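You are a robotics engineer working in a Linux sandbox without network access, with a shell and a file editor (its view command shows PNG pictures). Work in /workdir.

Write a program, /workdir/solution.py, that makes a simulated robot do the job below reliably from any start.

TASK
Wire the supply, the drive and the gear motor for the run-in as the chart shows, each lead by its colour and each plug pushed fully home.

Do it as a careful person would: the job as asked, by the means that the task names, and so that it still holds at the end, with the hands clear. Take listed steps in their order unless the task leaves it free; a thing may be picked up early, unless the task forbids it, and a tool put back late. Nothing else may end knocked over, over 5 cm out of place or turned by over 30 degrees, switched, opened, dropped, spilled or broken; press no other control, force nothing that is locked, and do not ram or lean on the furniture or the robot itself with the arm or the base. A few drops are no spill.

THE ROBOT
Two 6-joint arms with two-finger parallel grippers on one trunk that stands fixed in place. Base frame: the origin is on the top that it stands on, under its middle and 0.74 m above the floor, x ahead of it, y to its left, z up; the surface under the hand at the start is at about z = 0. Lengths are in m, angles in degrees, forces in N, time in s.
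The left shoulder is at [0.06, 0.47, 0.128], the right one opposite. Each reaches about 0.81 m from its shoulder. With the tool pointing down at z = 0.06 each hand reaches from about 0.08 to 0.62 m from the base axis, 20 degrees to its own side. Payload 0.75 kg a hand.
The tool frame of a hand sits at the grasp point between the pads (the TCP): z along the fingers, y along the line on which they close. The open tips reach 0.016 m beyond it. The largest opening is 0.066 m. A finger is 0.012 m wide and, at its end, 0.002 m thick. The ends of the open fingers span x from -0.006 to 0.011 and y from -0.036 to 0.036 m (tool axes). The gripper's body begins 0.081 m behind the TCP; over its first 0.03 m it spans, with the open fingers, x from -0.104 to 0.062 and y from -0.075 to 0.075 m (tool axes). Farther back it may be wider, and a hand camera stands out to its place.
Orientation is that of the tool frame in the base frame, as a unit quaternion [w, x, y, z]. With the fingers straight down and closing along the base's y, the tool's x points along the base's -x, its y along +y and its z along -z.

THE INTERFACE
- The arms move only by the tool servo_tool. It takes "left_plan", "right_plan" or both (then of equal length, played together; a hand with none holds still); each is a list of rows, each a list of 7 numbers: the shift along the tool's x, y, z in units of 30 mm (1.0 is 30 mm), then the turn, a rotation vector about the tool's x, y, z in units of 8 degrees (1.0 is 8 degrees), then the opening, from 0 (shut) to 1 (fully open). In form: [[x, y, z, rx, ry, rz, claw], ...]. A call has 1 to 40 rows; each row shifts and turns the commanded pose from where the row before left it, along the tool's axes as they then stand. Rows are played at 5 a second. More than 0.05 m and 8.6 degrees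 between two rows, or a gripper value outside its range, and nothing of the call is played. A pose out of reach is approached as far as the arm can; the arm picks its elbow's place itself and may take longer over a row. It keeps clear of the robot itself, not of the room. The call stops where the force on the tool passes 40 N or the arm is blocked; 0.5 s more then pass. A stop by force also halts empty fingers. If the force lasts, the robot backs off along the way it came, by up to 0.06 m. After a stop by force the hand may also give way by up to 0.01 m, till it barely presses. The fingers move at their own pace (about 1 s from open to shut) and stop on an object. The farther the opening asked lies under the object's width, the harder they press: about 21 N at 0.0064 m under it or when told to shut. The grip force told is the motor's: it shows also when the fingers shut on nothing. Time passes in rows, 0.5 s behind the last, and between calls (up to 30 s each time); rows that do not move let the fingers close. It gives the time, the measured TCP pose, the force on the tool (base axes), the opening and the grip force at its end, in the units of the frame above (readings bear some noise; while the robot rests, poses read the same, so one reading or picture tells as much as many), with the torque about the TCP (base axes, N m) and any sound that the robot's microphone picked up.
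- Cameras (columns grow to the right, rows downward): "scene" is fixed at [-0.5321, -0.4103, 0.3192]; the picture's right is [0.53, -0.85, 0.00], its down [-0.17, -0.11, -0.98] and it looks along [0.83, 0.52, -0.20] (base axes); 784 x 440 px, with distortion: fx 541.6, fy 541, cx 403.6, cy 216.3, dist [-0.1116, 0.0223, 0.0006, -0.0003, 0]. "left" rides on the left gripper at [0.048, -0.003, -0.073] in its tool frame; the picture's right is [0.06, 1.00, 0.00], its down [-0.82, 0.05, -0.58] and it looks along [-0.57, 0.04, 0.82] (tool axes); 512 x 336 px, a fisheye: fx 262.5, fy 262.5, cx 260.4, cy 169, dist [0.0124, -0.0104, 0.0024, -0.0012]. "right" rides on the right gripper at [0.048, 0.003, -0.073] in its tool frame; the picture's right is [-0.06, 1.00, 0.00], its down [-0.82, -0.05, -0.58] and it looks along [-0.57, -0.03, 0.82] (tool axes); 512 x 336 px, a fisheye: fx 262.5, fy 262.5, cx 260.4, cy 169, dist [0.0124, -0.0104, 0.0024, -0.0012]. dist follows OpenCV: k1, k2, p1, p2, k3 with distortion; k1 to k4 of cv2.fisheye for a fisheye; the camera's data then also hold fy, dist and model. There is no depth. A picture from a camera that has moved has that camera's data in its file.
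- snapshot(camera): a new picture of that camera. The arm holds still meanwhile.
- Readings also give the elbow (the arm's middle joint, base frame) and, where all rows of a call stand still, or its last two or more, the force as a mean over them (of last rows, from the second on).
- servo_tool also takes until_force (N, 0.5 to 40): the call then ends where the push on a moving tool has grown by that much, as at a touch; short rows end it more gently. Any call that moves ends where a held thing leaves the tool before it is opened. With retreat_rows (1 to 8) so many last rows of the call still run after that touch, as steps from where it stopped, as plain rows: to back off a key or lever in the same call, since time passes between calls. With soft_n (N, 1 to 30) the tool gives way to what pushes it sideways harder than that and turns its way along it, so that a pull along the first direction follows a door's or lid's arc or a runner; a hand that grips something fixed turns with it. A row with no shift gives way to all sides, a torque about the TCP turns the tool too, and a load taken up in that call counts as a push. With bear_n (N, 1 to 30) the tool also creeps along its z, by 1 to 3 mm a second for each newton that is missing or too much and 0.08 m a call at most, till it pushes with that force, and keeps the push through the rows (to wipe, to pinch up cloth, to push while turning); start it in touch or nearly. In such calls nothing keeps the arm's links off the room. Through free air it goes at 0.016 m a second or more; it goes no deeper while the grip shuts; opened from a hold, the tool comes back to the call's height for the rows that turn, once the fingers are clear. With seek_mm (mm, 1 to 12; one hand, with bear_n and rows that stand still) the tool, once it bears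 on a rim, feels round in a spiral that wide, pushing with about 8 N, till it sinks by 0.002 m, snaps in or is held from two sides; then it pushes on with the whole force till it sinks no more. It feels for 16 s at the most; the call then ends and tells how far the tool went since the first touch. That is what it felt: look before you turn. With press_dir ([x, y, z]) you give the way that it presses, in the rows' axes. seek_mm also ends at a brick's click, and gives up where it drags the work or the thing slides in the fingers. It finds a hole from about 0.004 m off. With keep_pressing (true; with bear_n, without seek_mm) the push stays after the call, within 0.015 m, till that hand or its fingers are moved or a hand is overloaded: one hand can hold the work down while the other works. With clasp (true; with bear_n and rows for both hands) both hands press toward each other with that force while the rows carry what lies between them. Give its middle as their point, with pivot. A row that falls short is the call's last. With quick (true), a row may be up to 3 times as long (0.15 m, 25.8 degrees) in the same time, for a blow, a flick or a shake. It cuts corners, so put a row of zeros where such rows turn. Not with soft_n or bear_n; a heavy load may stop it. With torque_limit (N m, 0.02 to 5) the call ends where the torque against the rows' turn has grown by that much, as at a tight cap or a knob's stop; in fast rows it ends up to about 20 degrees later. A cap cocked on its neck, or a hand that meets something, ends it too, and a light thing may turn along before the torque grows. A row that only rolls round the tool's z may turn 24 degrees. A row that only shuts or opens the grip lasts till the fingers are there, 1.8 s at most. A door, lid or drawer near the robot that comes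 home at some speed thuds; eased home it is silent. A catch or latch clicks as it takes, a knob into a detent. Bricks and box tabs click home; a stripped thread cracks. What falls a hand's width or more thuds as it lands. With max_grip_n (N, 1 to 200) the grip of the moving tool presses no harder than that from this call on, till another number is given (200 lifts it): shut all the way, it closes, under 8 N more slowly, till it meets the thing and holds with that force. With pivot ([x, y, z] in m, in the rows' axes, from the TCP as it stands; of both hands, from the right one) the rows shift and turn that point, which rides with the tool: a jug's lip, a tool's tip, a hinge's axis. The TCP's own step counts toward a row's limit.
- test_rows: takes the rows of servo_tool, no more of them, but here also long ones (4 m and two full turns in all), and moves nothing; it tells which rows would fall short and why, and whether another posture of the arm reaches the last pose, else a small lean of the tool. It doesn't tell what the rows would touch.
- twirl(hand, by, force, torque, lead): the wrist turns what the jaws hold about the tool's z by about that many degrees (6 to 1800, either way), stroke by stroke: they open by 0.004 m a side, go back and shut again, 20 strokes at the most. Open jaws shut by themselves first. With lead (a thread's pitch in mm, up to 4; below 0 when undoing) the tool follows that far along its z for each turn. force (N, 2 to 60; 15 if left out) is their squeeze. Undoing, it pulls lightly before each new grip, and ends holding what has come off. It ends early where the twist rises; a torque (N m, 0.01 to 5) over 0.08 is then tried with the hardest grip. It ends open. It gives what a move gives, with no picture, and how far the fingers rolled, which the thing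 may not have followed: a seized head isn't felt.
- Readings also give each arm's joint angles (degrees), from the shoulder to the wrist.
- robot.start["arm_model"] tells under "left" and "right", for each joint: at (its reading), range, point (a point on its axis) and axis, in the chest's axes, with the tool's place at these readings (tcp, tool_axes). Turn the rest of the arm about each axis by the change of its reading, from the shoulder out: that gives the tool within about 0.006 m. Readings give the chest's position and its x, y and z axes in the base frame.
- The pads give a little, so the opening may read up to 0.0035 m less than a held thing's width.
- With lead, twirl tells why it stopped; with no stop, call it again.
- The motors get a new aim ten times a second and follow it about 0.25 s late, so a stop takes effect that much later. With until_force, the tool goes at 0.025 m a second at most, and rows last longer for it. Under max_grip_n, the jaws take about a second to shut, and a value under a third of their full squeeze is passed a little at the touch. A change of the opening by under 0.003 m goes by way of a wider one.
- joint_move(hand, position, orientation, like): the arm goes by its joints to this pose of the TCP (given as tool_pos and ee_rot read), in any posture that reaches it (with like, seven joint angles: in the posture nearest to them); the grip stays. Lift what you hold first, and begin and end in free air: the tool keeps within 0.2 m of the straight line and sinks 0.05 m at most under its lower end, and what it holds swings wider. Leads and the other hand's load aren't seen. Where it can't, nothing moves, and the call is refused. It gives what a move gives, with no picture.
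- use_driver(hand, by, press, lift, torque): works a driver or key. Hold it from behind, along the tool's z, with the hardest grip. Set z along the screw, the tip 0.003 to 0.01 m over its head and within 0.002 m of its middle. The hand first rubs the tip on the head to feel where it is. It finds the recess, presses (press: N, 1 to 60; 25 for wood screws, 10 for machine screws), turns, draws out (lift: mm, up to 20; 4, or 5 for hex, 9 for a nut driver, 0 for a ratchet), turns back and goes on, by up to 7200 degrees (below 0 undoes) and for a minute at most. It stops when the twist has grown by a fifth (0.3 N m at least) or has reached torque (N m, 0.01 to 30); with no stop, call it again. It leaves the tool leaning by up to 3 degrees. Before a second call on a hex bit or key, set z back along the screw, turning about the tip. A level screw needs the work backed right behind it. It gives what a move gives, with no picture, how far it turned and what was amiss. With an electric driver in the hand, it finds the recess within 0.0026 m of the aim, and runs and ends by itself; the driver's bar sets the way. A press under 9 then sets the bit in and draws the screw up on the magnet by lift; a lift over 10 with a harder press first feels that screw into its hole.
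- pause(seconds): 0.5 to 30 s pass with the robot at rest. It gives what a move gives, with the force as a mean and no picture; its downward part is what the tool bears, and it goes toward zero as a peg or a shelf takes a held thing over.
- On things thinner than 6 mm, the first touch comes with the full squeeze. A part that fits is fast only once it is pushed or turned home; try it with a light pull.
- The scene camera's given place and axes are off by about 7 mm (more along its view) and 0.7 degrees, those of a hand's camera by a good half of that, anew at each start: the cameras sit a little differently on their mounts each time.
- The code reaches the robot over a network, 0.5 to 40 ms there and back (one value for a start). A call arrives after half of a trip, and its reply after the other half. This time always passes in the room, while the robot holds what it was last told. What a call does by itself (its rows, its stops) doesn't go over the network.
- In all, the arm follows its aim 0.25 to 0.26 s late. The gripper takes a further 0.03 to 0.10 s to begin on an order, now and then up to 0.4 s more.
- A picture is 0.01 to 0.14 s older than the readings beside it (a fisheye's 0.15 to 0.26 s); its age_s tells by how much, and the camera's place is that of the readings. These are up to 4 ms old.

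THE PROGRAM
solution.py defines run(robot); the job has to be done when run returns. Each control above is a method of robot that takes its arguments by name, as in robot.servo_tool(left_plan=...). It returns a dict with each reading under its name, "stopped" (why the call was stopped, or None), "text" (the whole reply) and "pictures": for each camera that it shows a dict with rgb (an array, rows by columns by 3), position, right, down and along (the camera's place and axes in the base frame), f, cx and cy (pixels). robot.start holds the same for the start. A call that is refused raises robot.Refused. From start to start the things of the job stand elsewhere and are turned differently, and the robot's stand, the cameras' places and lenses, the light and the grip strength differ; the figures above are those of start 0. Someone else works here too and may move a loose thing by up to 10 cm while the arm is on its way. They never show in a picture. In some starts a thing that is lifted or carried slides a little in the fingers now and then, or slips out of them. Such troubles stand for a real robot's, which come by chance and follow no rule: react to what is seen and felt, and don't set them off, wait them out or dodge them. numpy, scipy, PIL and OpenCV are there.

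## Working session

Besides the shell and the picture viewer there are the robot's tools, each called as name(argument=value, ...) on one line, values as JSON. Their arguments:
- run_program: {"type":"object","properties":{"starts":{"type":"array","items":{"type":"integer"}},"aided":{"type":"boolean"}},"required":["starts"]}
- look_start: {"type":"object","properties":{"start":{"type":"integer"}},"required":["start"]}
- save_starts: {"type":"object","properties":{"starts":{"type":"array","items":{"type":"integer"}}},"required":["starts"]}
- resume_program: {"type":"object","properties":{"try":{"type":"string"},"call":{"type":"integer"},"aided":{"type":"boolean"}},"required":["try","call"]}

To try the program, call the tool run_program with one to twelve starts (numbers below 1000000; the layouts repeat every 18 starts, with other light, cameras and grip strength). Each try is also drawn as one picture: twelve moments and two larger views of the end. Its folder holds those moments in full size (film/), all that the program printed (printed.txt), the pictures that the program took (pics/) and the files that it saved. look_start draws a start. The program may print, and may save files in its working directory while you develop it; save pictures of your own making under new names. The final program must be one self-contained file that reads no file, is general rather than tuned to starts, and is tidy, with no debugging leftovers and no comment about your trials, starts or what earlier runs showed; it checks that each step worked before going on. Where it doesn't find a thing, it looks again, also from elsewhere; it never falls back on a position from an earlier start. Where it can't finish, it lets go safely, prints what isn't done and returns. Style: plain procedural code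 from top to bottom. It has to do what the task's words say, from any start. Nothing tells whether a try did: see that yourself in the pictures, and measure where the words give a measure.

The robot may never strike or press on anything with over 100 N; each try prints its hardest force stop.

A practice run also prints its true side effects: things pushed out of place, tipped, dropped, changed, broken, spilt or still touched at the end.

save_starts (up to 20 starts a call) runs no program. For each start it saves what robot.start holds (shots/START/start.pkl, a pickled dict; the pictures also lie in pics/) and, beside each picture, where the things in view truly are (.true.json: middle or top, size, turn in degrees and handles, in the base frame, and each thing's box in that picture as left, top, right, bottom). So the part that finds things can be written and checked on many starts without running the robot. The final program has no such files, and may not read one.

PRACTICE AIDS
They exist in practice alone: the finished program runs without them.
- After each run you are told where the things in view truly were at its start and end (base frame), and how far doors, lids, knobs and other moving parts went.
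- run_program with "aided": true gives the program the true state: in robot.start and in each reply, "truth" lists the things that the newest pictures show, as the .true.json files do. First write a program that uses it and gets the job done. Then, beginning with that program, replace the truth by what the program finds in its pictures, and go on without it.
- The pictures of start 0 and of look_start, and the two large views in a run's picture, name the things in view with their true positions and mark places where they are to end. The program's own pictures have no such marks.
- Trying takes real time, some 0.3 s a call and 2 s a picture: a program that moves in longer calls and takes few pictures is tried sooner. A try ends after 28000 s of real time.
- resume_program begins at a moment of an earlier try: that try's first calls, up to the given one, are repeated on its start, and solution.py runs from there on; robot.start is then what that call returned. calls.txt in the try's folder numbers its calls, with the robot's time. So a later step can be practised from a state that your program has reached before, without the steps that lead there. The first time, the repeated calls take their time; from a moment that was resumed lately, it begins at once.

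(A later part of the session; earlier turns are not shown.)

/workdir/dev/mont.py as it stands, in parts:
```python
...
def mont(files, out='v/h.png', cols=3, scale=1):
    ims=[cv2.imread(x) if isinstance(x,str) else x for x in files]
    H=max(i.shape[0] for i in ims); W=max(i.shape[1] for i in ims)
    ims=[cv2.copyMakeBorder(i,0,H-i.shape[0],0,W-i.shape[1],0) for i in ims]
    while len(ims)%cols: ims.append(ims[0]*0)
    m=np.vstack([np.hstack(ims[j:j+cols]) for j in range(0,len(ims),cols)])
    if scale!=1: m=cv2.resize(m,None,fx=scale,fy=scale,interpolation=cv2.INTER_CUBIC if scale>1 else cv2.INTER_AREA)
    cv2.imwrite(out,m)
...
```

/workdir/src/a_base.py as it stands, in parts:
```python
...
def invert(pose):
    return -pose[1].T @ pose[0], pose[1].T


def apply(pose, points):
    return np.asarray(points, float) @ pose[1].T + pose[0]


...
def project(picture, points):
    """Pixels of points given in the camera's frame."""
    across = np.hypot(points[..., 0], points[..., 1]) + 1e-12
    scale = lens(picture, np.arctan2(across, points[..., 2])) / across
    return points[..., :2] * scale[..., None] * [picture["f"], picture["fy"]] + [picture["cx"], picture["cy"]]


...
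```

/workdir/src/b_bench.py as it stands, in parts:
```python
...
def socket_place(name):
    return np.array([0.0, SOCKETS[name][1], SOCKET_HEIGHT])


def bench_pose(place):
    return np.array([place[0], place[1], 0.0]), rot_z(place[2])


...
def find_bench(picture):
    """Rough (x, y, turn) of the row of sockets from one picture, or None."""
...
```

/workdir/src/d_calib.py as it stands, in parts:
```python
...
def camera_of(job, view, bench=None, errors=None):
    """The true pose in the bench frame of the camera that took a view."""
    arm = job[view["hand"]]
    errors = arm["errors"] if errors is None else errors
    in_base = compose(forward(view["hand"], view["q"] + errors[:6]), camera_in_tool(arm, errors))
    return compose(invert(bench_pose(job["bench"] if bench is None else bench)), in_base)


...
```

```bash
cd /workdir; cat src/b_bench.py src/c_move.py src/d_calib.py
```

```text
# ---------------------------------------------------------------- finding the sockets

def socket_place(name):
    return np.array([0.0, SOCKETS[name][1], SOCKET_HEIGHT])


def bench_pose(place):
    return np.array([place[0], place[1], 0.0]), rot_z(place[2])


def blobs(picture, colour):
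    """Middles of the small compact patches of a colour."""
    mask = ndimage.binary_fill_holes(likeness(picture["rgb"], colour) > 0.4).astype(np.uint8)
    _, _, stats, middles = cv2.connectedComponentsWithStats(mask)
    size, longest = stats[:, cv2.CC_STAT_AREA], stats[:, 2:4].max(axis=1)
    return middles[(size >= 6) & (longest < 60) & (size > 0.15 * longest ** 2)]


def find_bench(picture):
    """Rough (x, y, turn) of the row of sockets from one picture, or None."""
    camera = given_camera(picture)
    names = [name for name in SOCKETS if SOCKETS[name][0] != "black"]
    places = np.array([socket_place(name) for name in names])
    pixels = {colour: blobs(picture, colour) for colour in ("red", "orange", "green")}
    seen = []
    for k, name in enumerate(names):
        for pixel in pixels[SOCKETS[name][0]]:
            spot = on_level(picture, camera, pixel, SOCKET_HEIGHT)
            if np.hypot(*spot[:2]) < 0.9:
                seen.append((k, pixel, spot))
    best = (3.0, None)
    for (i, _, a), (j, _, b) in itertools.combinations(seen, 2):
        apart = places[i, 1] - places[j, 1]
        if apart < 0.1 or abs(np.linalg.norm(a - b) / apart - 1) > 0.15:
            continue
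        along = (a - b) / apart
        expected = project(picture, apply(invert(camera), a + np.outer(places[:, 1] - places[i, 1], along)))
        matches = {}
        for k, pixel, _ in seen:
            miss = np.linalg.norm(pixel - expected[k]) / picture["f"] * np.linalg.norm(a - camera[0])
            if miss < matches.get(k, (0.009,))[0]:
                matches[k] = (miss, pixel)
        score = sum(1 - 0.5 * miss / 0.009 for miss, _ in matches.values())
        place = np.r_[(a - places[i, 1] * along)[:2], np.degrees(np.arctan2(-along[0], along[1]))]
        if score > best[0] and apply(invert(bench_pose(place)), camera[0])[0] < -0.03:
            best = (score, place, matches)
    if best[1] is None:
        return None
    _, place, matches = best

    def residual(x):
        view = camera[0] + x[3:6], turn(x[6:]) @ camera[1]
        expected = project(picture, apply(compose(invert(view), bench_pose(x)), places[list(matches)]))
        return (expected - [pixel for _, pixel in matches.values()]).ravel()

    start = np.r_[place, np.zeros(6)]
    return least_squares(residual, start, start, np.r_[0.1, 0.1, 10, [0.005] * 3, [0.7] * 3])[:3]


# ---------------------------------------------------------------- moving the arms

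def take_reading(job, reply):
    """Keep the joint angles (sharpened by the finer reading of the tool's place) and the grip of both arms."""
    for hand in HANDS:
        q = np.delete(np.array(reply[hand + "_joint angles"], float), 2)
        slope = jacobian(hand, q)[:3]
        miss = reply[hand + "_tool_pos"] - forward(hand, q)[0]
        job[hand]["q"] = q + slope.T @ np.linalg.solve(slope @ slope.T + 0.003 ** 2 * np.eye(3), miss)
        job[hand]["opening"] = reply[hand + "_opening"]
        job[hand]["force"] = np.array(reply.get(hand + "_mean force", reply[hand + "_wrist_force"]), float)


def tool(job, hand, q=None):
    """The true pose of the tool in the bench frame."""
    q = job[hand]["q"] if q is None else q
    return compose(invert(bench_pose(job["bench"])), forward(hand, q + job[hand]["errors"][:6]))


def joints_for(job, hand, pose):
    """The joint readings at which the tool truly has this pose, or None where the arm cannot."""
    q = inverse(hand, compose(bench_pose(job["bench"]), pose))
    if q is None:
        return None
    q = q - job[hand]["errors"][:6]
    return q if np.all(q > JOINT_LOW) and np.all(q < JOINT_HIGH) else None


def friction_lag(hand, q):
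    """How far each joint's command must lead it to move it downward (row 0) or upward (row 1)."""
    out = np.hypot(*(arm_chain(hand, q)[1] - shoulder(hand))[:2])
    return np.array([[-0.1, -0.05 - 5.3 * out, -0.6, -0.25, -0.25, -0.1],
                     [0.12, 0.55 - 1.9 * out, 0.15, 0.05, 0.1, 0.2]])


def send(job, hand, aims, opening=None, rest=1):
    """Play commanded joint angles as rows and wait; True if the arm was not stopped."""
    arm = job[hand]
    arm["claw"] = arm["claw"] if opening is None else float(np.clip(opening / FULL_OPENING, 0, 1))
    rows, last = [], forward(hand, arm["aim"])
    for aim in aims:
        goal = forward(hand, aim)
        spin = turn_of(last[1].T @ goal[1])
        parts = int(max(np.linalg.norm(goal[0] - last[0]) / 0.045, np.linalg.norm(spin) / 8.2)) + 1
        for part in range(parts):
            axes = last[1] @ turn(spin * part / parts)
            rows.append([*(axes.T @ (goal[0] - last[0]) / parts / 0.03), *(spin / parts / 8), arm["claw"]])
        last, arm["aim"] = goal, aim
    rows += [[0.0] * 6 + [arm["claw"]]] * rest
    for first in range(0, len(rows), 40):
        reply = job["robot"].servo_tool(**{hand + "_plan": np.array(rows[first:first + 40]).tolist()})
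        take_reading(job, reply)
        if reply["stopped"] or any("out of reach" in key for key in reply):
            arm["aim"] = arm["q"].copy()
            arm["unsure"] = not (reply["stopped"] and "now the measured one" in reply["stopped"])
            return False
    return True


def follow(job, hand, path, opening=None, rest=1, learn=0.6):
    """Lead the joints through these angles, each command ahead by the joint's friction, and learn that friction."""
    arm = job[hand]
    aims, last, lag, way = [], arm["q"], arm["aim"] - arm["q"], np.full(6, -1)
    for q in path:
        way = np.where(q - last > 0.02, 1, np.where(q - last < -0.02, 0, way))
        lag = np.where(way < 0, lag, (friction_lag(hand, q) + arm["lag"])[way, np.arange(6)])
        aims.append(q + lag)
        last = q
    free = send(job, hand, aims, opening, rest)
    if free:
        for joint in np.flatnonzero(way >= 0):
            arm["lag"][way[joint], joint] += learn * np.clip(last[joint] - arm["q"][joint], -0.5, 0.5)
        arm["lag"] = np.clip(arm["lag"], -1.2, 1.2)
    return free


def straight_path(job, hand, start, goal, step=0.02):
    """Joint angles along the straight line between two sets of joint angles, or None where it leaves the reach."""
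    ends = []
    for q in (start, goal):
        place, axes = tool(job, hand, q)
        angles = tool_angles(axes)
        wound = SIDE[hand] * (q[5] - q[0]) - job["bench"][2]
        angles[0] = wound + wrap(angles[0] - wound)
        ends.append(np.r_[place, angles])
    change = ends[1] - ends[0]
    count = int(max(np.linalg.norm(change[:3]) / step, np.linalg.norm(change[3:]) / 7.0)) + 1
    path = []
    for k in range(1, count):
        between = ends[0] + change * k / count
        path.append(joints_for(job, hand, (between[:3], tool_axes(*between[3:]))))
    return None if any(q is None for q in path) else path + [goal]


def nudge_for(job, hand, pose, point):
    """The joint step that brings a point of the tool to its place in this pose; the angles count for less."""
    arm = job[hand]
    now = tool(job, hand)
    to_bench = rot_z(-job["bench"][2])
    slope = jacobian(hand, arm["q"] + arm["errors"][:6])
    spin = to_bench @ slope[3:]
    shift = to_bench @ slope[:3] + np.cross(np.radians(spin.T), now[1] @ point).T
    miss = np.r_[(apply(pose, point) - apply(now, point)) / 0.0003, turn_of(pose[1] @ now[1].T) / 0.6]
    slope = np.vstack([shift / 0.0003, spin / 0.6])
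    return np.linalg.solve(slope.T @ slope + 0.05 * np.eye(6), slope.T @ miss)


# ---------------------------------------------------------------- calibration on the sockets

def camera_in_tool(arm, errors=None):
    errors = arm["errors"] if errors is None else errors
    return arm["mount"][0] + errors[6:9], arm["mount"][1] @ turn(errors[9:])


def camera_of(job, view, bench=None, errors=None):
    """The true pose in the bench frame of the camera that took a view."""
    arm = job[view["hand"]]
    errors = arm["errors"] if errors is None else errors
    in_base = compose(forward(view["hand"], view["q"] + errors[:6]), camera_in_tool(arm, errors))
    return compose(invert(bench_pose(job["bench"] if bench is None else bench)), in_base)


def look(job, hand):
    view = dict(job["robot"].snapshot(camera=hand)["pictures"][hand])
    view.update(hand=hand, q=job[hand]["q"].copy(), opening=job[hand]["opening"])
    view["image"] = np.asarray(view["rgb"], np.float32)
    return view


def find_edges(view, pixels, normals, reach, is_edge):
    """Along each outward normal, the sub-pixel place of the nearest step from a thing to its surroundings.

    is_edge(inner, outer) rates the colours on both sides of a step from 0 to 1.  Gives the places and their ratings.
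    """
    steps = np.arange(-reach - 3, reach + 3.01, 0.5)
    profile = sample(view["image"], pixels[:, None] + normals[:, None] * steps[:, None])
    inner, outer = (profile[:, 1:-11] + profile[:, :-12]) / 2, (profile[:, 11:-1] + profile[:, 12:]) / 2
    rating = is_edge(inner, outer)
    sharpness = np.linalg.norm(profile[:, 8:-4] - profile[:, 4:-8], axis=-1)
    best = np.argmax(rating * sharpness * (1 - 0.4 * abs(steps[6:-6]) / reach), axis=1)
    each = np.arange(len(pixels))
    inner, outer = inner[each, best], outer[each, best]
    window = profile[each[:, None], best[:, None] + np.arange(2, 11)]
    across = outer - inner
    weights = across + 2.0 * (across @ [0.3, 0.59, 0.11])[:, None] * [0.9, 1.77, 0.33]
    share = ((window - inner[:, None]) * weights[:, None]).sum(-1) / ((across * weights).sum(-1)[:, None] + 1e-6)
    places = pixels + normals * (steps[6:-6][best] + 2.25 - 0.5 * np.clip(share, -0.2, 1.2).sum(axis=1))[:, None]
    return places, rating[each, best] * ramp(np.linalg.norm(across, axis=-1), 8, 20) * inside(view, places, 4)


def disc_rim(name, count=32, radius=DISC_RADIUS):
    angles = np.arange(count) * 2 * np.pi / count
    return socket_place(name) + radius * np.c_[0 * angles, np.cos(angles), np.sin(angles)]


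def outline_normals(outline):
    along = np.roll(outline, -1, axis=0) - np.roll(outline, 1, axis=0)
    normals = unit(along[:, ::-1] * [1, -1])
    return normals * np.sign((normals * (outline - outline.mean(axis=0))).sum())


def face_likeness(rgb):
    top, low = rgb.max(axis=-1), rgb.min(axis=-1)
    return ramp((top - low) / (top + 10), 0.42, 0.3) * ramp(rgb[..., 1], 26, 40)


def disc_edges(view, camera, search):
    """Points of the discs' rims, their pixels and normals; search is how many pixels the camera may be off."""
    to_camera, rims = invert(camera), {}
    for name in SOCKETS:
        sight = camera[0] - socket_place(name)
        outline = project(view, apply(to_camera, disc_rim(name)))
        if -unit(sight)[0] > 0.22 and np.linalg.norm(sight) < 0.42 and inside(view, outline.mean(axis=0), 0):
            rims[name] = outline
    scores = {}
    for name, outline in rims.items():
        middle = outline.mean(axis=0)
        shifts = np.stack(np.meshgrid(*[np.arange(-search, search + 1.0)] * 2), axis=-1)[..., None, :]
        like = likeness(view["image"], SOCKETS[name][0])
        inner = sample(like, middle + 0.72 * (outline[::2] - middle) + shifts)
        outer = sample(face_likeness(view["image"]) * (1 - like), middle + 1.3 * (outline[::2] - middle) + shifts)
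        scores[name] = (inner * outer).mean(axis=-1)
    found = []
    if scores:
        together = sum(ndimage.maximum_filter(score, 1 + search // 3) ** 2 for score in scores.values())
        near = together > together.max() - 1e-6
        near = ndimage.binary_dilation(near, np.ones((3, 3)), iterations=1 + search // 5)
    for name, score in scores.items():
        score = ndimage.gaussian_filter(score, 1.0) * near
        row, column = np.unravel_index(np.argmax(score), score.shape)
        if score[row, column] < (0.5 if search > 8 else 0.2):
            continue
        colour, normals = SOCKETS[name][0], outline_normals(rims[name])
        pixels, rating = find_edges(
            view, rims[name] + [column - search, row - search], normals, 3,
            lambda inner, outer: likeness(inner, colour) * face_likeness(outer) * ramp(outer[..., 1] / (inner.min(axis=-1) + 4), 1.4, 2))
        good = rating > 0.5
        if good.sum() >= 9:
            found.append((name, disc_rim(name)[good], pixels[good], normals[good]))
    return found


def edge_misses(view, to_camera, points, pixels, normals):
    return ((project(view, apply(to_camera, points)) - pixels) * normals).sum(axis=-1)


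def disc_misses(view, camera, discs):
    points, pixels, normals = (np.concatenate([disc[k] for disc in discs]) for k in (1, 2, 3))
    return edge_misses(view, invert(camera), points, pixels, normals)


def calibrate(job):
    """Fit the bench's place, the joints' zero errors and the cameras' mounts to all views of the discs."""
    views = [view for view in job["views"] if view["discs"]]
    spread = np.r_[0.015, 0.015, 1.0, np.tile(np.r_[0.8, 0.8, 0.8, 2.0, 2.0, 3.0, [0.003] * 3, [0.3] * 3], 2)]
    whiteners = []

    def misses(x, view, wobble=0.0):
        errors = x[3:].reshape(2, 12)[HANDS.index(view["hand"])]
        return disc_misses(view, camera_of(job, dict(view, q=view["q"] + wobble), x[:3], errors), view["discs"])

    def residual(x):
        parts = [whitener @ misses(x, view) for whitener, view in zip(whiteners, views)]
        for hand, errors in zip(HANDS, x[3:].reshape(2, 12)):
            if job[hand]["tips"] is not None:
                view, pixels = job[hand]["tips"]
                tips = apply(invert(camera_in_tool(job[hand], errors)), tip_corners(view["opening"]))
                parts.append((project(view, tips) - pixels).ravel() / 0.7)
        return np.concatenate(parts + [np.zeros(0)])

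    x = np.r_[job["bench"], job["left"]["errors"], job["right"]["errors"]]
    for view in views:
        slope = np.array([misses(x, view, step) - misses(x, view) for step in np.eye(6) * JOINT_WOBBLE])
        sizes, ways = np.linalg.eigh(slope.T @ slope + EDGE_NOISE ** 2 * np.eye(slope.shape[1]))
        whiteners.append((ways / np.sqrt(sizes)) @ ways.T)
    x = least_squares(residual, x, np.r_[job["rough bench"], np.zeros(24)], spread, rounds=5)
    job["bench"], job["left"]["errors"], job["right"]["errors"] = x[:3], x[3:15], x[15:]


def tip_corners(opening):
    return np.array([[0.006, -opening / 2, TIP_REACH], [0.006, opening / 2, TIP_REACH]])

JOINT_WOBBLE = 0.08
EDGE_NOISE = 0.4
```

```bash
cd /workdir; cat dev/base.py dev/t_cal.py dev/mont.py; cat dev/e6.py
```

```text
import numpy as np, cv2, pickle, os, time
from scipy.spatial.transform import Rotation as Rot
np.set_printoptions(precision=4, suppress=True, linewidth=200)

def qmat(q):
    return Rot.from_quat([q[1], q[2], q[3], q[0]]).as_matrix()
def pose(r, h):
    return np.array(r[h + '_tool_pos'], float), qmat(r[h + '_ee_rot'])
DOWN = np.diag([-1., 1., -1.])
def ori(yaw, pitch=0., roll=0.):
    # yaw: heading of tool -x ; pitch>0: fingers lean toward the heading
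    return Rot.from_euler('ZYX', [yaw, -pitch, roll], degrees=True).as_matrix() @ DOWN
def rows_between(p0, R0, p1, R1, claw, step=0.03, astep=8.0, n=None):
    rv = Rot.from_matrix(R0.T @ R1).as_rotvec()
    if n is None:
        n = int(max(1, np.ceil(np.linalg.norm(p1 - p0) / step), np.ceil(np.degrees(np.linalg.norm(rv)) / astep)))
    rows = []; R = R0.copy(); dR = Rot.from_rotvec(rv / n).as_matrix()
    for i in range(n):
        rows.append([*(R.T @ (p1 - p0) / n / 0.03), *(np.degrees(rv) / n / 8), claw]); R = R @ dR
    return [[float(x) for x in r] for r in rows]
def err(r, h, p, R):
    pm, Rm = pose(r, h)
    return 'dp %s drot %s F %s' % (np.round((pm - p) * 1000, 1), np.round(np.degrees(Rot.from_matrix(Rm @ R.T).as_rotvec()), 2), r[h + '_wrist_force'])
class Arm:
    def __init__(s, robot, h):
        s.robot = robot; s.h = h; s.r = robot.start; s.p, s.R = pose(s.r, h); s.claw = 1.; s.log = []
    def go(s, p=None, R=None, claw=None, step=0.03, n=None, hold=0, **kw):
        p = s.p if p is None else np.array(p, float); R = s.R if R is None else R
        if claw is not None: s.claw = claw
        rows = rows_between(s.p, s.R, p, R, s.claw, step, n=n) + [[0,0,0,0,0,0,s.claw]] * hold
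        s.r = s.robot.servo_tool(**{s.h + '_plan': rows}, **kw)
        s.p, s.R = p, R
        s.log.append((p.copy(), R.copy(), {k: v for k, v in s.r.items() if k != 'pictures'}))
        return s.r
    def e(s):
        return '%.1f %s %s q %s' % (s.r['time'], s.r['stopped'], err(s.r, s.h, s.p, s.R), s.r[s.h + '_joint angles'])
    def fix(s, p, R=None, n=3):
        p = np.array(p, float); R = s.R if R is None else R
        s.go(p, R, hold=1)
        for i in range(n):
            pm, Rm = pose(s.r, s.h)
            s.go(s.p + (p - pm), R @ Rm.T @ s.R, hold=1)
import sys,pickle,time; sys.path.insert(0,'/workdir/dev')
from mont import mont
exec(''.join(open(f'/workdir/src/{f}.py').read() for f in ('a_base','b_bench','c_move','d_calib')))
np.set_printoptions(precision=3,suppress=True,linewidth=200)
def newjob(s):
    job={'views':[]}
    job['bench']=job['rough bench']=find_bench(s['pictures']['scene'])
    for h in HANDS: job[h]={'errors':np.zeros(12),'tips':None}
    take_reading(job,s)
    for h in HANDS: job[h]['mount']=compose(invert(forward(h,job[h]['q'])),given_camera(s['pictures'][h]))
    return job
def load5(st,verbose=False):
    job=newjob(pickle.load(open(f'/workdir/shots/{st}/start.pkl','rb')))
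    S=pickle.load(open(f'/workdir/runs/005_start{st}/log.pkl','rb')); t=time.time()
    for h,pic,r,p,R,tr in S:
        take_reading(job,r); v=dict(pic,hand=h,q=job[h]['q'].copy(),opening=job[h]['opening'],image=pic['rgb'].astype(np.float32),truth=tr)
        n=sum(len(w['discs']) for w in job['views'] if w['hand']==h)
        v['discs']=disc_edges(v,camera_of(job,v),45 if n<6 else 14); job['views'].append(v)
        if n<12: calibrate(job)
    calibrate(job)
    for v in job['views']: v['discs']=disc_edges(v,camera_of(job,v),6)
    calibrate(job)
    print(st,time.time()-t,job['bench'],[len(v['discs']) for v in job['views']])
    for h in HANDS: print(job[h]['errors']*np.r_[[1]*6,[1000]*3,1,1,1])
    return job
if __name__=='__main__':
  for st in (0,1,2):
    job=load5(st); pickle.dump(job,open(f'/workdir/dev/job5_{st}.pkl','wb'))
    W=[];E=[];rad={}
    for v in job['views']:
        if v['discs']:
            f=lambda w: disc_misses(v,camera_of(job,dict(v,q=v['q']+w)),v['discs'])/EDGE_NOISE
            w=least_squares(f,np.zeros(6),np.zeros(6),np.full(6,JOINT_WOBBLE)); W.append(w); E.append((f(0).std()*EDGE_NOISE,f(w).std()*EDGE_NOISE))
            for d in v['discs']:
                if len(d[1])>28: rad.setdefault(v['hand'][0]+SOCKETS[d[0]][0],[]).append(disc_misses(v,camera_of(job,dict(v,q=v['q']+w)),[d]).mean())
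    print(np.std(W,0),np.median(E,0),np.max(E,0),{k:round(float(np.mean(x)),2) for k,x in rad.items()})
import cv2,numpy as np,glob,sys
def mont(files, out='v/h.png', cols=3, scale=1):
    ims=[cv2.imread(x) if isinstance(x,str) else x for x in files]
    H=max(i.shape[0] for i in ims); W=max(i.shape[1] for i in ims)
    ims=[cv2.copyMakeBorder(i,0,H-i.shape[0],0,W-i.shape[1],0) for i in ims]
    while len(ims)%cols: ims.append(ims[0]*0)
    m=np.vstack([np.hstack(ims[j:j+cols]) for j in range(0,len(ims),cols)])
    if scale!=1: m=cv2.resize(m,None,fx=scale,fy=scale,interpolation=cv2.INTER_CUBIC if scale>1 else cv2.INTER_AREA)
    cv2.imwrite(out,m)
if __name__=='__main__':
    f=[x for x in sorted(glob.glob(sys.argv[1]+'/pics/*.png')) if '/000_' not in x]
    if len(sys.argv)>2: f=eval('f['+sys.argv[2]+']')
    print([x.split('/')[-1] for x in f]); mont(f, cols=int(sys.argv[3]) if len(sys.argv)>3 else 3)
def run(robot):
    out = {}
    for h, s in (('left', 1), ('right', -1)):
        A = Arm(robot, h)
        A.r = robot.joint_move(hand=h, position=[0.2, s*0.25, 0.25], orientation=[0, 0, 1, 0]); A.p = np.array([0.2, s*0.25, 0.25]); A.R = ori(0); print(A.e()); out[h] = A
    for h, s in (('left', 1), ('right', -1)):
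        A = out[h]
        for P in ([0.15, s*0.03, 0.1], [0.15, s*0.26, 0.1]):
            A.go(P, ori(0, 10), claw=0.2, hold=2)
            q0 = ik(h, A.p, A.R)
            for amp in list(np.arange(0.4, 3.3, 0.4)) + list(np.arange(2.8, -3.3, -0.4)) + list(np.arange(-2.8, 0.1, 0.4)):
                p, R, _, _ = fk(h, q0 + amp * np.array([0.5, -1, 0.7, 0.8, 0.6, 0.8]))
                A.go(p, R, hold=1)
        A.go([0.2, s*0.25, 0.25], ori(0))
    pickle.dump({h: A.log for h, A in out.items()}, open('log.pkl', 'wb'))
```

View /workdir/start0/pics/000_scene.png

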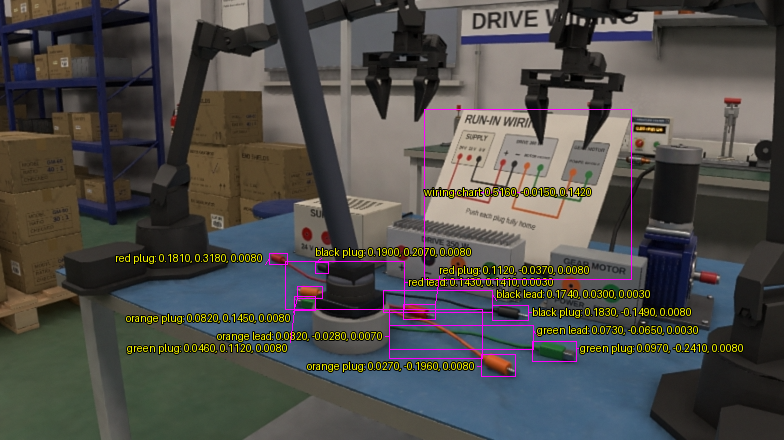

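```bash
cd /workdir; python3 dev/mont.py runs/006_start0 ":" 4; cat runs/006_start0/calls.txt | head -70; cat dev/e4.py
```

```text
['009_left.png', '015_left.png', '023_left.png', '025_left.png', '028_left.png', '030_left.png', '036_left.png', '042_left.png']
1 1.8 s servo_tool
2 4.7 s servo_tool
3 6.2 s servo_tool
4 7.1 s servo_tool
5 8.1 s servo_tool
6 9.0 s servo_tool
7 10.7 s servo_tool
8 10.7 s snapshot
9 11.6 s servo_tool
10 12.5 s servo_tool
11 13.4 s servo_tool
12 14.4 s servo_tool
13 14.4 s snapshot
14 15.5 s servo_tool
15 16.6 s servo_tool
16 17.7 s servo_tool
17 18.9 s servo_tool
18 20.0 s servo_tool
19 21.1 s servo_tool
20 21.1 s snapshot
21 22.2 s servo_tool
22 22.2 s snapshot
23 24.5 s servo_tool
24 24.6 s snapshot
25 25.9 s servo_tool
26 25.9 s snapshot
27 29.0 s servo_tool
28 29.9 s servo_tool
29 30.8 s servo_tool
30 31.8 s servo_tool
31 31.8 s snapshot
32 32.7 s servo_tool
33 33.6 s servo_tool
34 34.5 s servo_tool
35 35.5 s servo_tool
36 35.5 s snapshot
def run(robot):
    L = Arm(robot, 'left'); Rr = Arm(robot, 'right')
    snaps = []
    def snap(A):
        s = robot.snapshot(camera=A.h); snaps.append((A.h, s['pictures'][A.h], {k: v for k, v in A.r.items() if k != 'pictures'}, A.p, A.R, s.get('truth')))
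        print(A.e(), A.r[A.h + '_opening'], A.r[A.h + '_grasp_force']); print([(t['centre'], t['yaw'], t['tilt']) for t in s['truth'] if t['name'] == 'red plug'])
    Rr.go([0.2,-0.3,0.28], ori(0))
    L.go([0.15,0.0,0.15], ori(-94))
    L.fix([0.112,-0.037,0.05], ori(-94)); L.go(claw=0.55, hold=3); snap(L)
    L.fix([0.112,-0.037,0.028], ori(-94)); snap(L)
    for z in (0.02, 0.016, 0.012, 0.008, 0.004, 0.0):
        L.go(L.p - [0,0,0.004], hold=2); print(L.e(), pose(L.r,'left')[0])
    snap(L)
    L.go(L.p + [0,0,0.012], hold=2); snap(L)
    L.go(claw=0, hold=6); snap(L)
    L.go(L.p + [0,0,0.06], hold=2); snap(L)
    L.fix([0.16,0.075,0.05], ori(0)); snap(L)
    L.fix([0.18,0.075,0.05], ori(0)); snap(L)
    pickle.dump(snaps, open('log.pkl', 'wb'))
```

View /workdir/v/h.png

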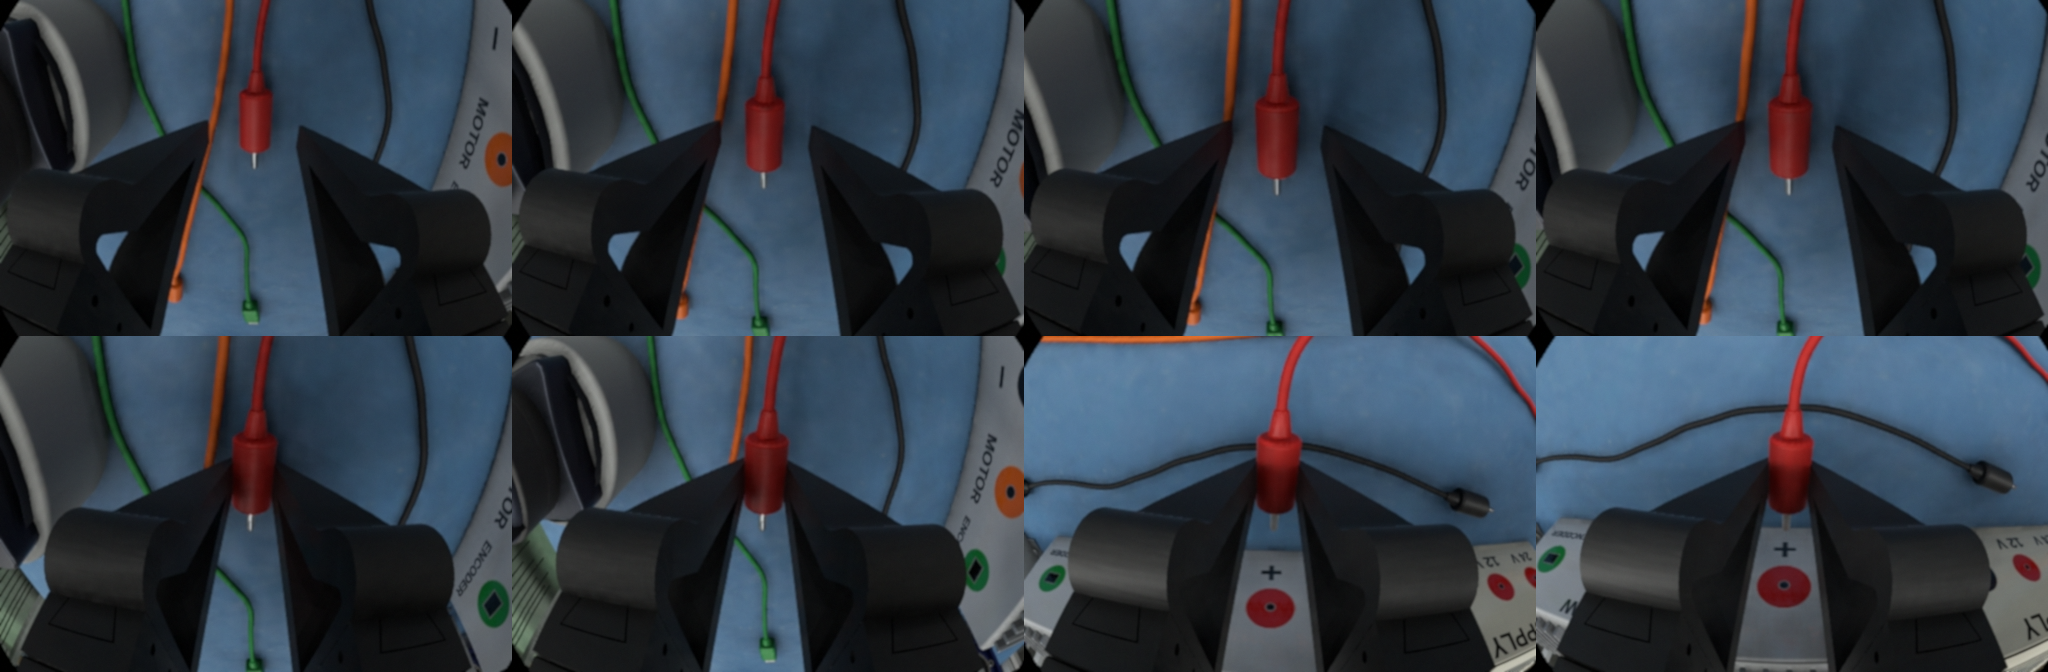

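```bash
cd /workdir; python3 - <<'E'
import json,glob
import numpy as np, cv2
ims=[]
for s in range(18):
    import pickle
    st=pickle.load(open(f'shots/{s}/start.pkl','rb'))
    exec(''.join(open(f'/workdir/src/{f}.py').read() for f in ('a_base','b_bench')))
    b=find_bench(st['pictures']['scene'])
    things={}
    T=[]
    for f in sorted(glob.glob(f'shots/{s}/pics/*.true.json'))+sorted(glob.glob(f'shots/{s}/*.true.json')):
        d=json.load(open(f))
        d=d if isinstance(d,list) else d.get('things',d)
        for t in d:
            if 'plug' in t['name'] and not any(np.allclose(t['centre'],u['centre'],atol=1e-3) for u in T): T.append(t)
    im=np.full((300,560,3),255,np.uint8)
    P=lambda x,y:(int(280-y*520),int(290-(x+0.08)*400*(1 if s!=11 else 0.95)*1.3*(1 if s!=11 else 0.7)))
    bp=bench_pose(b)
    for n in SOCKETS:
        p=apply(bp,socket_place(n)); cv2.circle(im,P(*p[:2]),4,(0,0,0),1)
    col={'red':(0,0,255),'black':(0,0,0),'orange':(0,140,255),'green':(0,160,0)}
    for t in T:
        c=t['centre'];h=np.radians(t['yaw']+90)
        d=np.array([np.cos(h),np.sin(h)])*0.027
        cv2.arrowedLine(im,P(*(c[:2]-d)),P(*(c[:2]+d)),col[t['name'].split()[0]],3,tipLength=0.3)
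    cv2.circle(im,P(-0.02,0),int(0.045*520),(128,128,128),1)
    for y in (-.47,.47): cv2.circle(im,P(0.06,y),int(0.1*520),(128,128,128),1)
    cv2.putText(im,f'{s} n={len(T)}',(5,20),0,0.7,(0,0,0),2); cv2.rectangle(im,(0,0),(559,299),(0,0,0),1)
    ims.append(im)
import sys; sys.path.insert(0,'dev')
from mont import mont
mont(ims,'v/lay.png',cols=3)
E
```

```text
(no output)
```

View /workdir/v/lay.png

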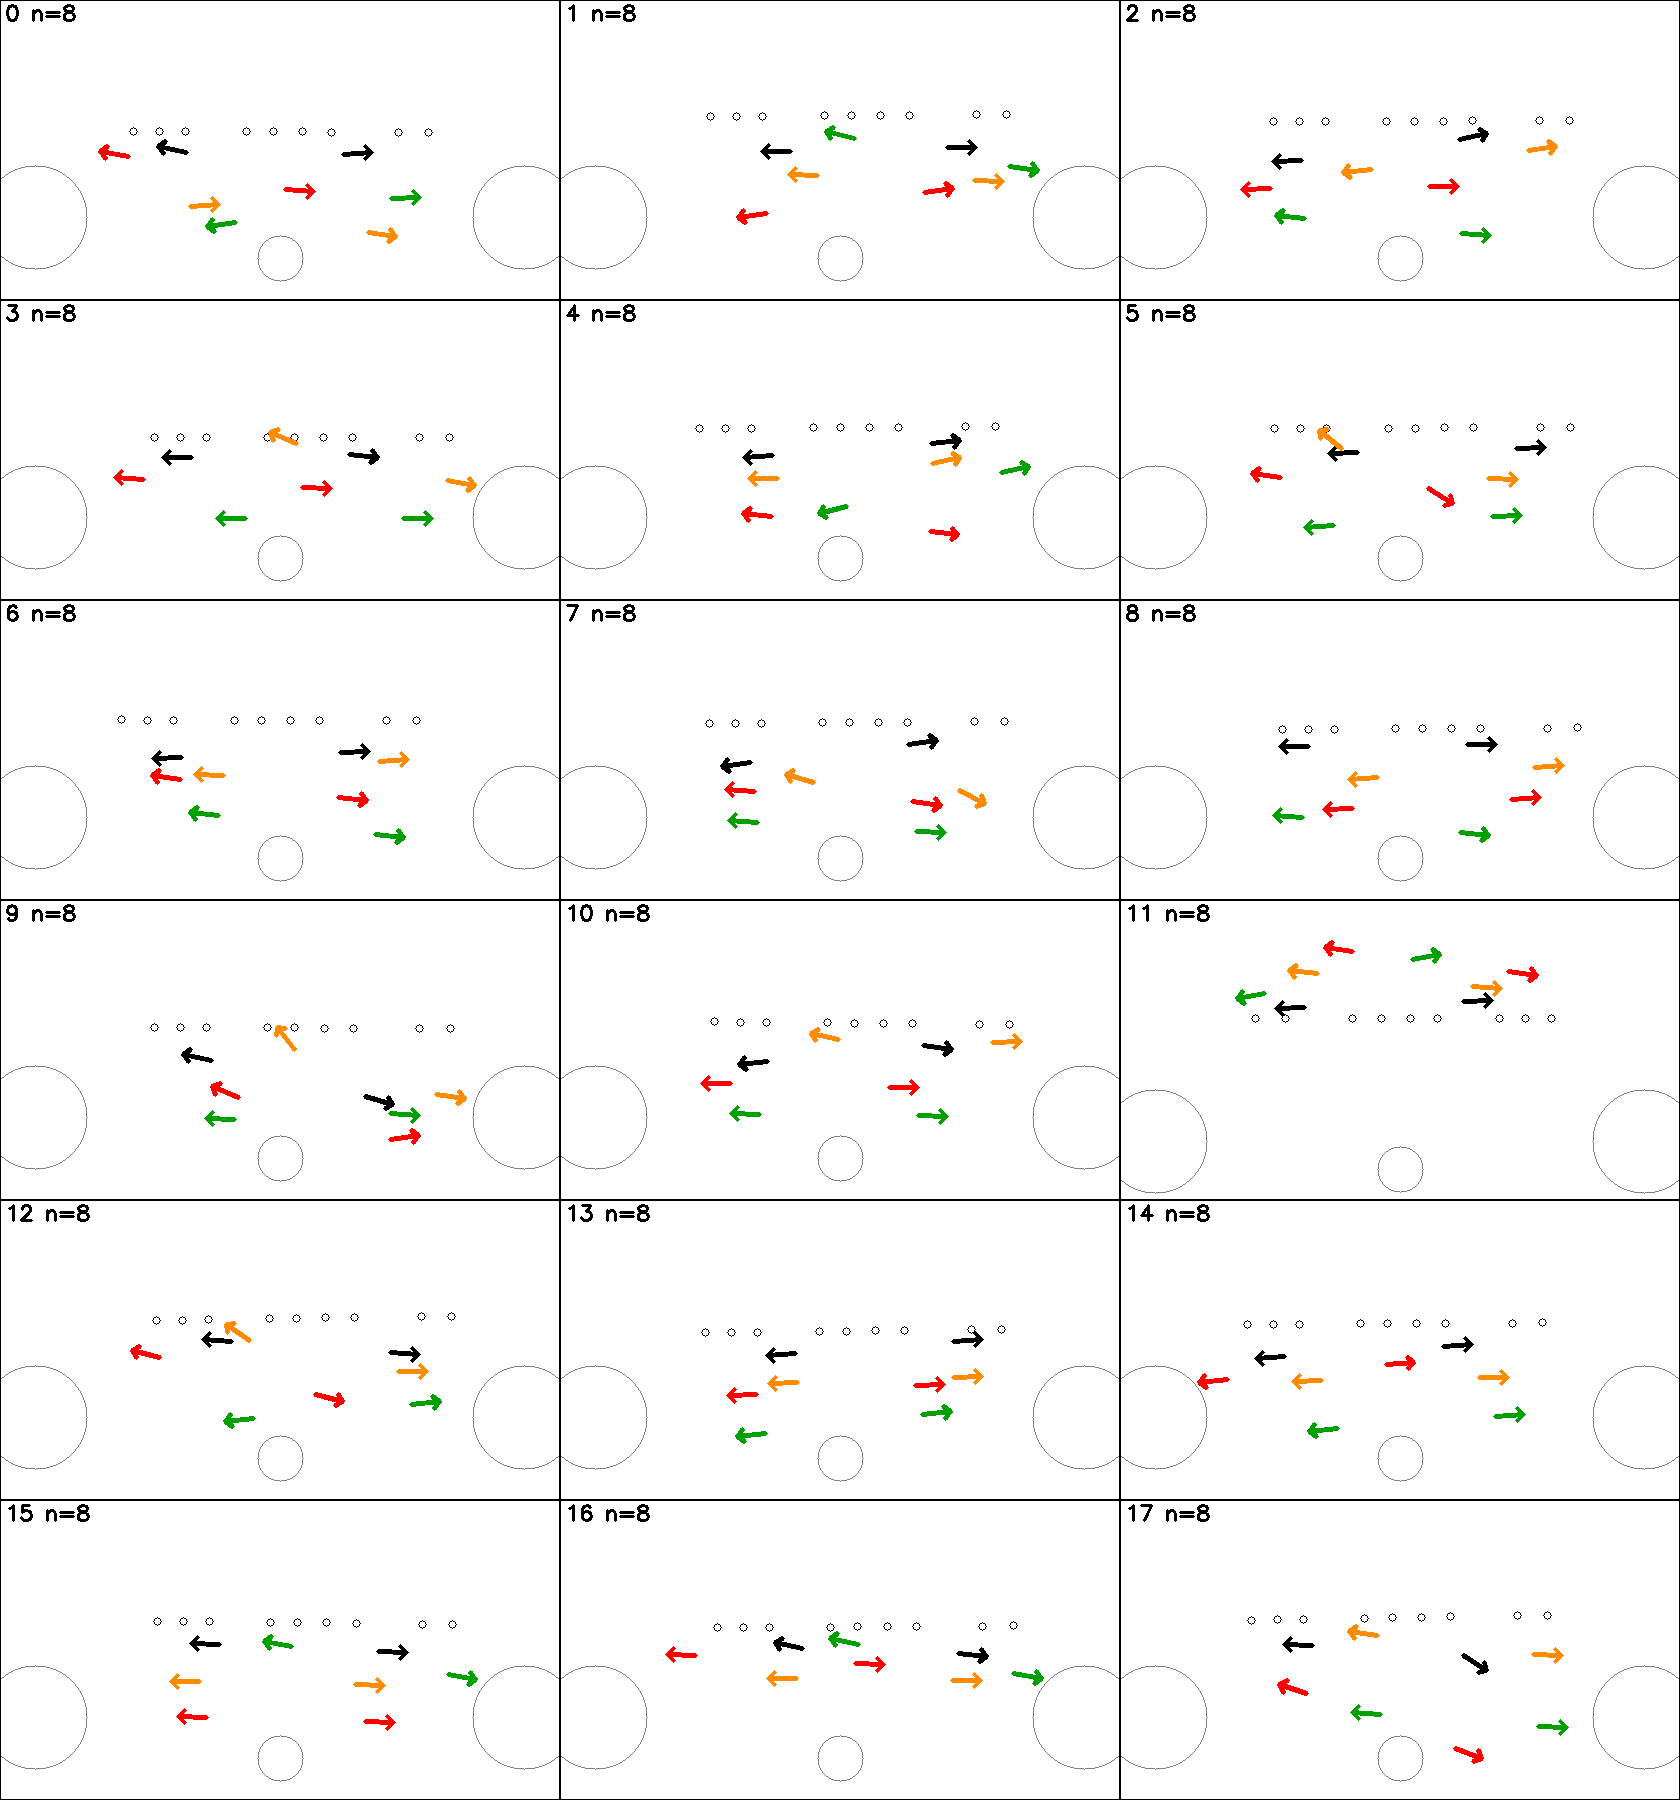

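```bash
cd /workdir; cat > dev/wire.py <<'E'
import sys; sys.path.insert(0,'/workdir/dev')
from t_cal import *
def box_edges(lo,hi,n=24):
    E=[]
    for ax in range(3):
        o=[a for a in range(3) if a!=ax]
        for u in (lo,hi):
            for v in (lo,hi):
                p=np.zeros((n,3)); p[:,ax]=np.linspace(lo[ax],hi[ax],n); p[:,o[0]]=u[o[0]]; p[:,o[1]]=v[o[1]]; E.append(p)
    return E
def draw(view,cam,lines,S=2,col=(255,255,0),im=None,gain=1.0):
    if im is None: im=cv2.resize(np.clip(view['rgb'][...,::-1]*float(gain),0,255).astype(np.uint8),None,fx=S,fy=S,interpolation=cv2.INTER_CUBIC)
    for L in lines:
        pc=apply(invert(cam),L); px=project(view,pc); ok=(pc[:,2]>0.01)
        for a,b,o1,o2 in zip(px[:-1],px[1:],ok[:-1],ok[1:]):
            if o1 and o2: cv2.line(im,tuple(int(x) for x in np.round(((a+.5)*S-.5)*16)),tuple(int(x) for x in np.round(((b+.5)*S-.5)*16)),col,1,cv2.LINE_AA,4)
    return im
E
python3 - <<'E'
import sys; sys.path.insert(0,'/workdir/dev')
from wire import *
job=pickle.load(open('dev/job5_1.pkl','rb'))
ims=[]
for k,v in enumerate(job['views']):
    im=v['rgb'][...,::-1].copy(); cv2.putText(im,str(k),(5,25),0,0.9,(0,255,255),2); ims.append(im)
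mont(ims,cols=8,scale=0.5)
E
```

```text
(no output)
```

View /workdir/v/h.png

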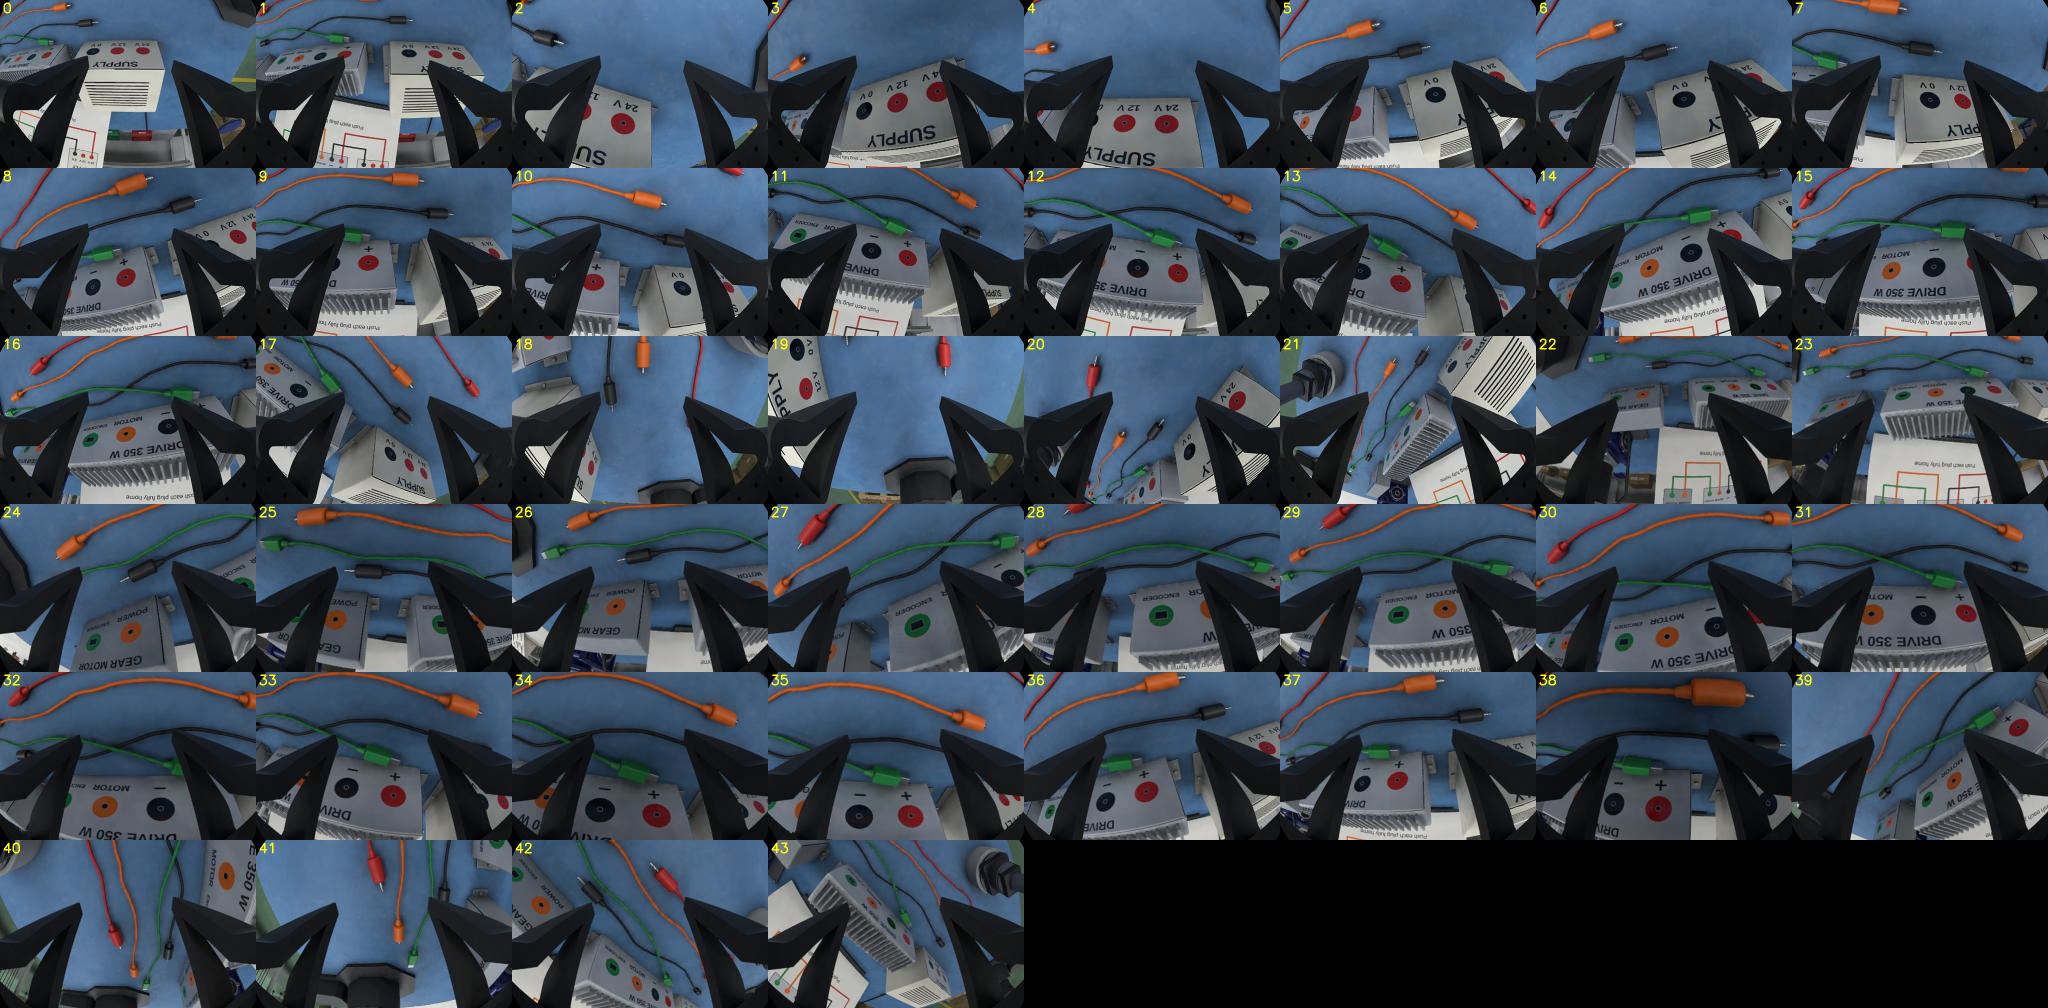

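```bash
cd /workdir; cat > /tmp/b.py <<'E'
import sys; sys.path.insert(0,'/workdir/dev')
from wire import *
job=pickle.load(open('dev/job5_1.pkl','rb'))
B=[([0,0.164,0],[0.12,0.334,0.11]),([0,-0.115,0],[0.07,0.115,0.1]),([0,-0.305,0],[0.05,-0.175,0.1])]
L=sum([box_edges(*b) for b in B],[])
a=np.linspace(0,2*np.pi,40)
tb=invert(bench_pose(job['bench']))
for r,z in ((0.045,0),(0.045,0.03),(0.03,0.1)): L.append(apply(tb,np.c_[-0.02+r*np.cos(a),r*np.sin(a),z+0*a]))
for y in (-.47,.47): L.append(apply(tb,np.c_[0.06+0.1*np.cos(a),y+0.1*np.sin(a),0.02+0*a]))
mont([draw(job['views'][k],camera_of(job,job['views'][k]),L,gain=1.3) for k in (1,21,22,43,26,41)],cols=2)
E
python3 /tmp/b.py
```

```text
(no output)
```

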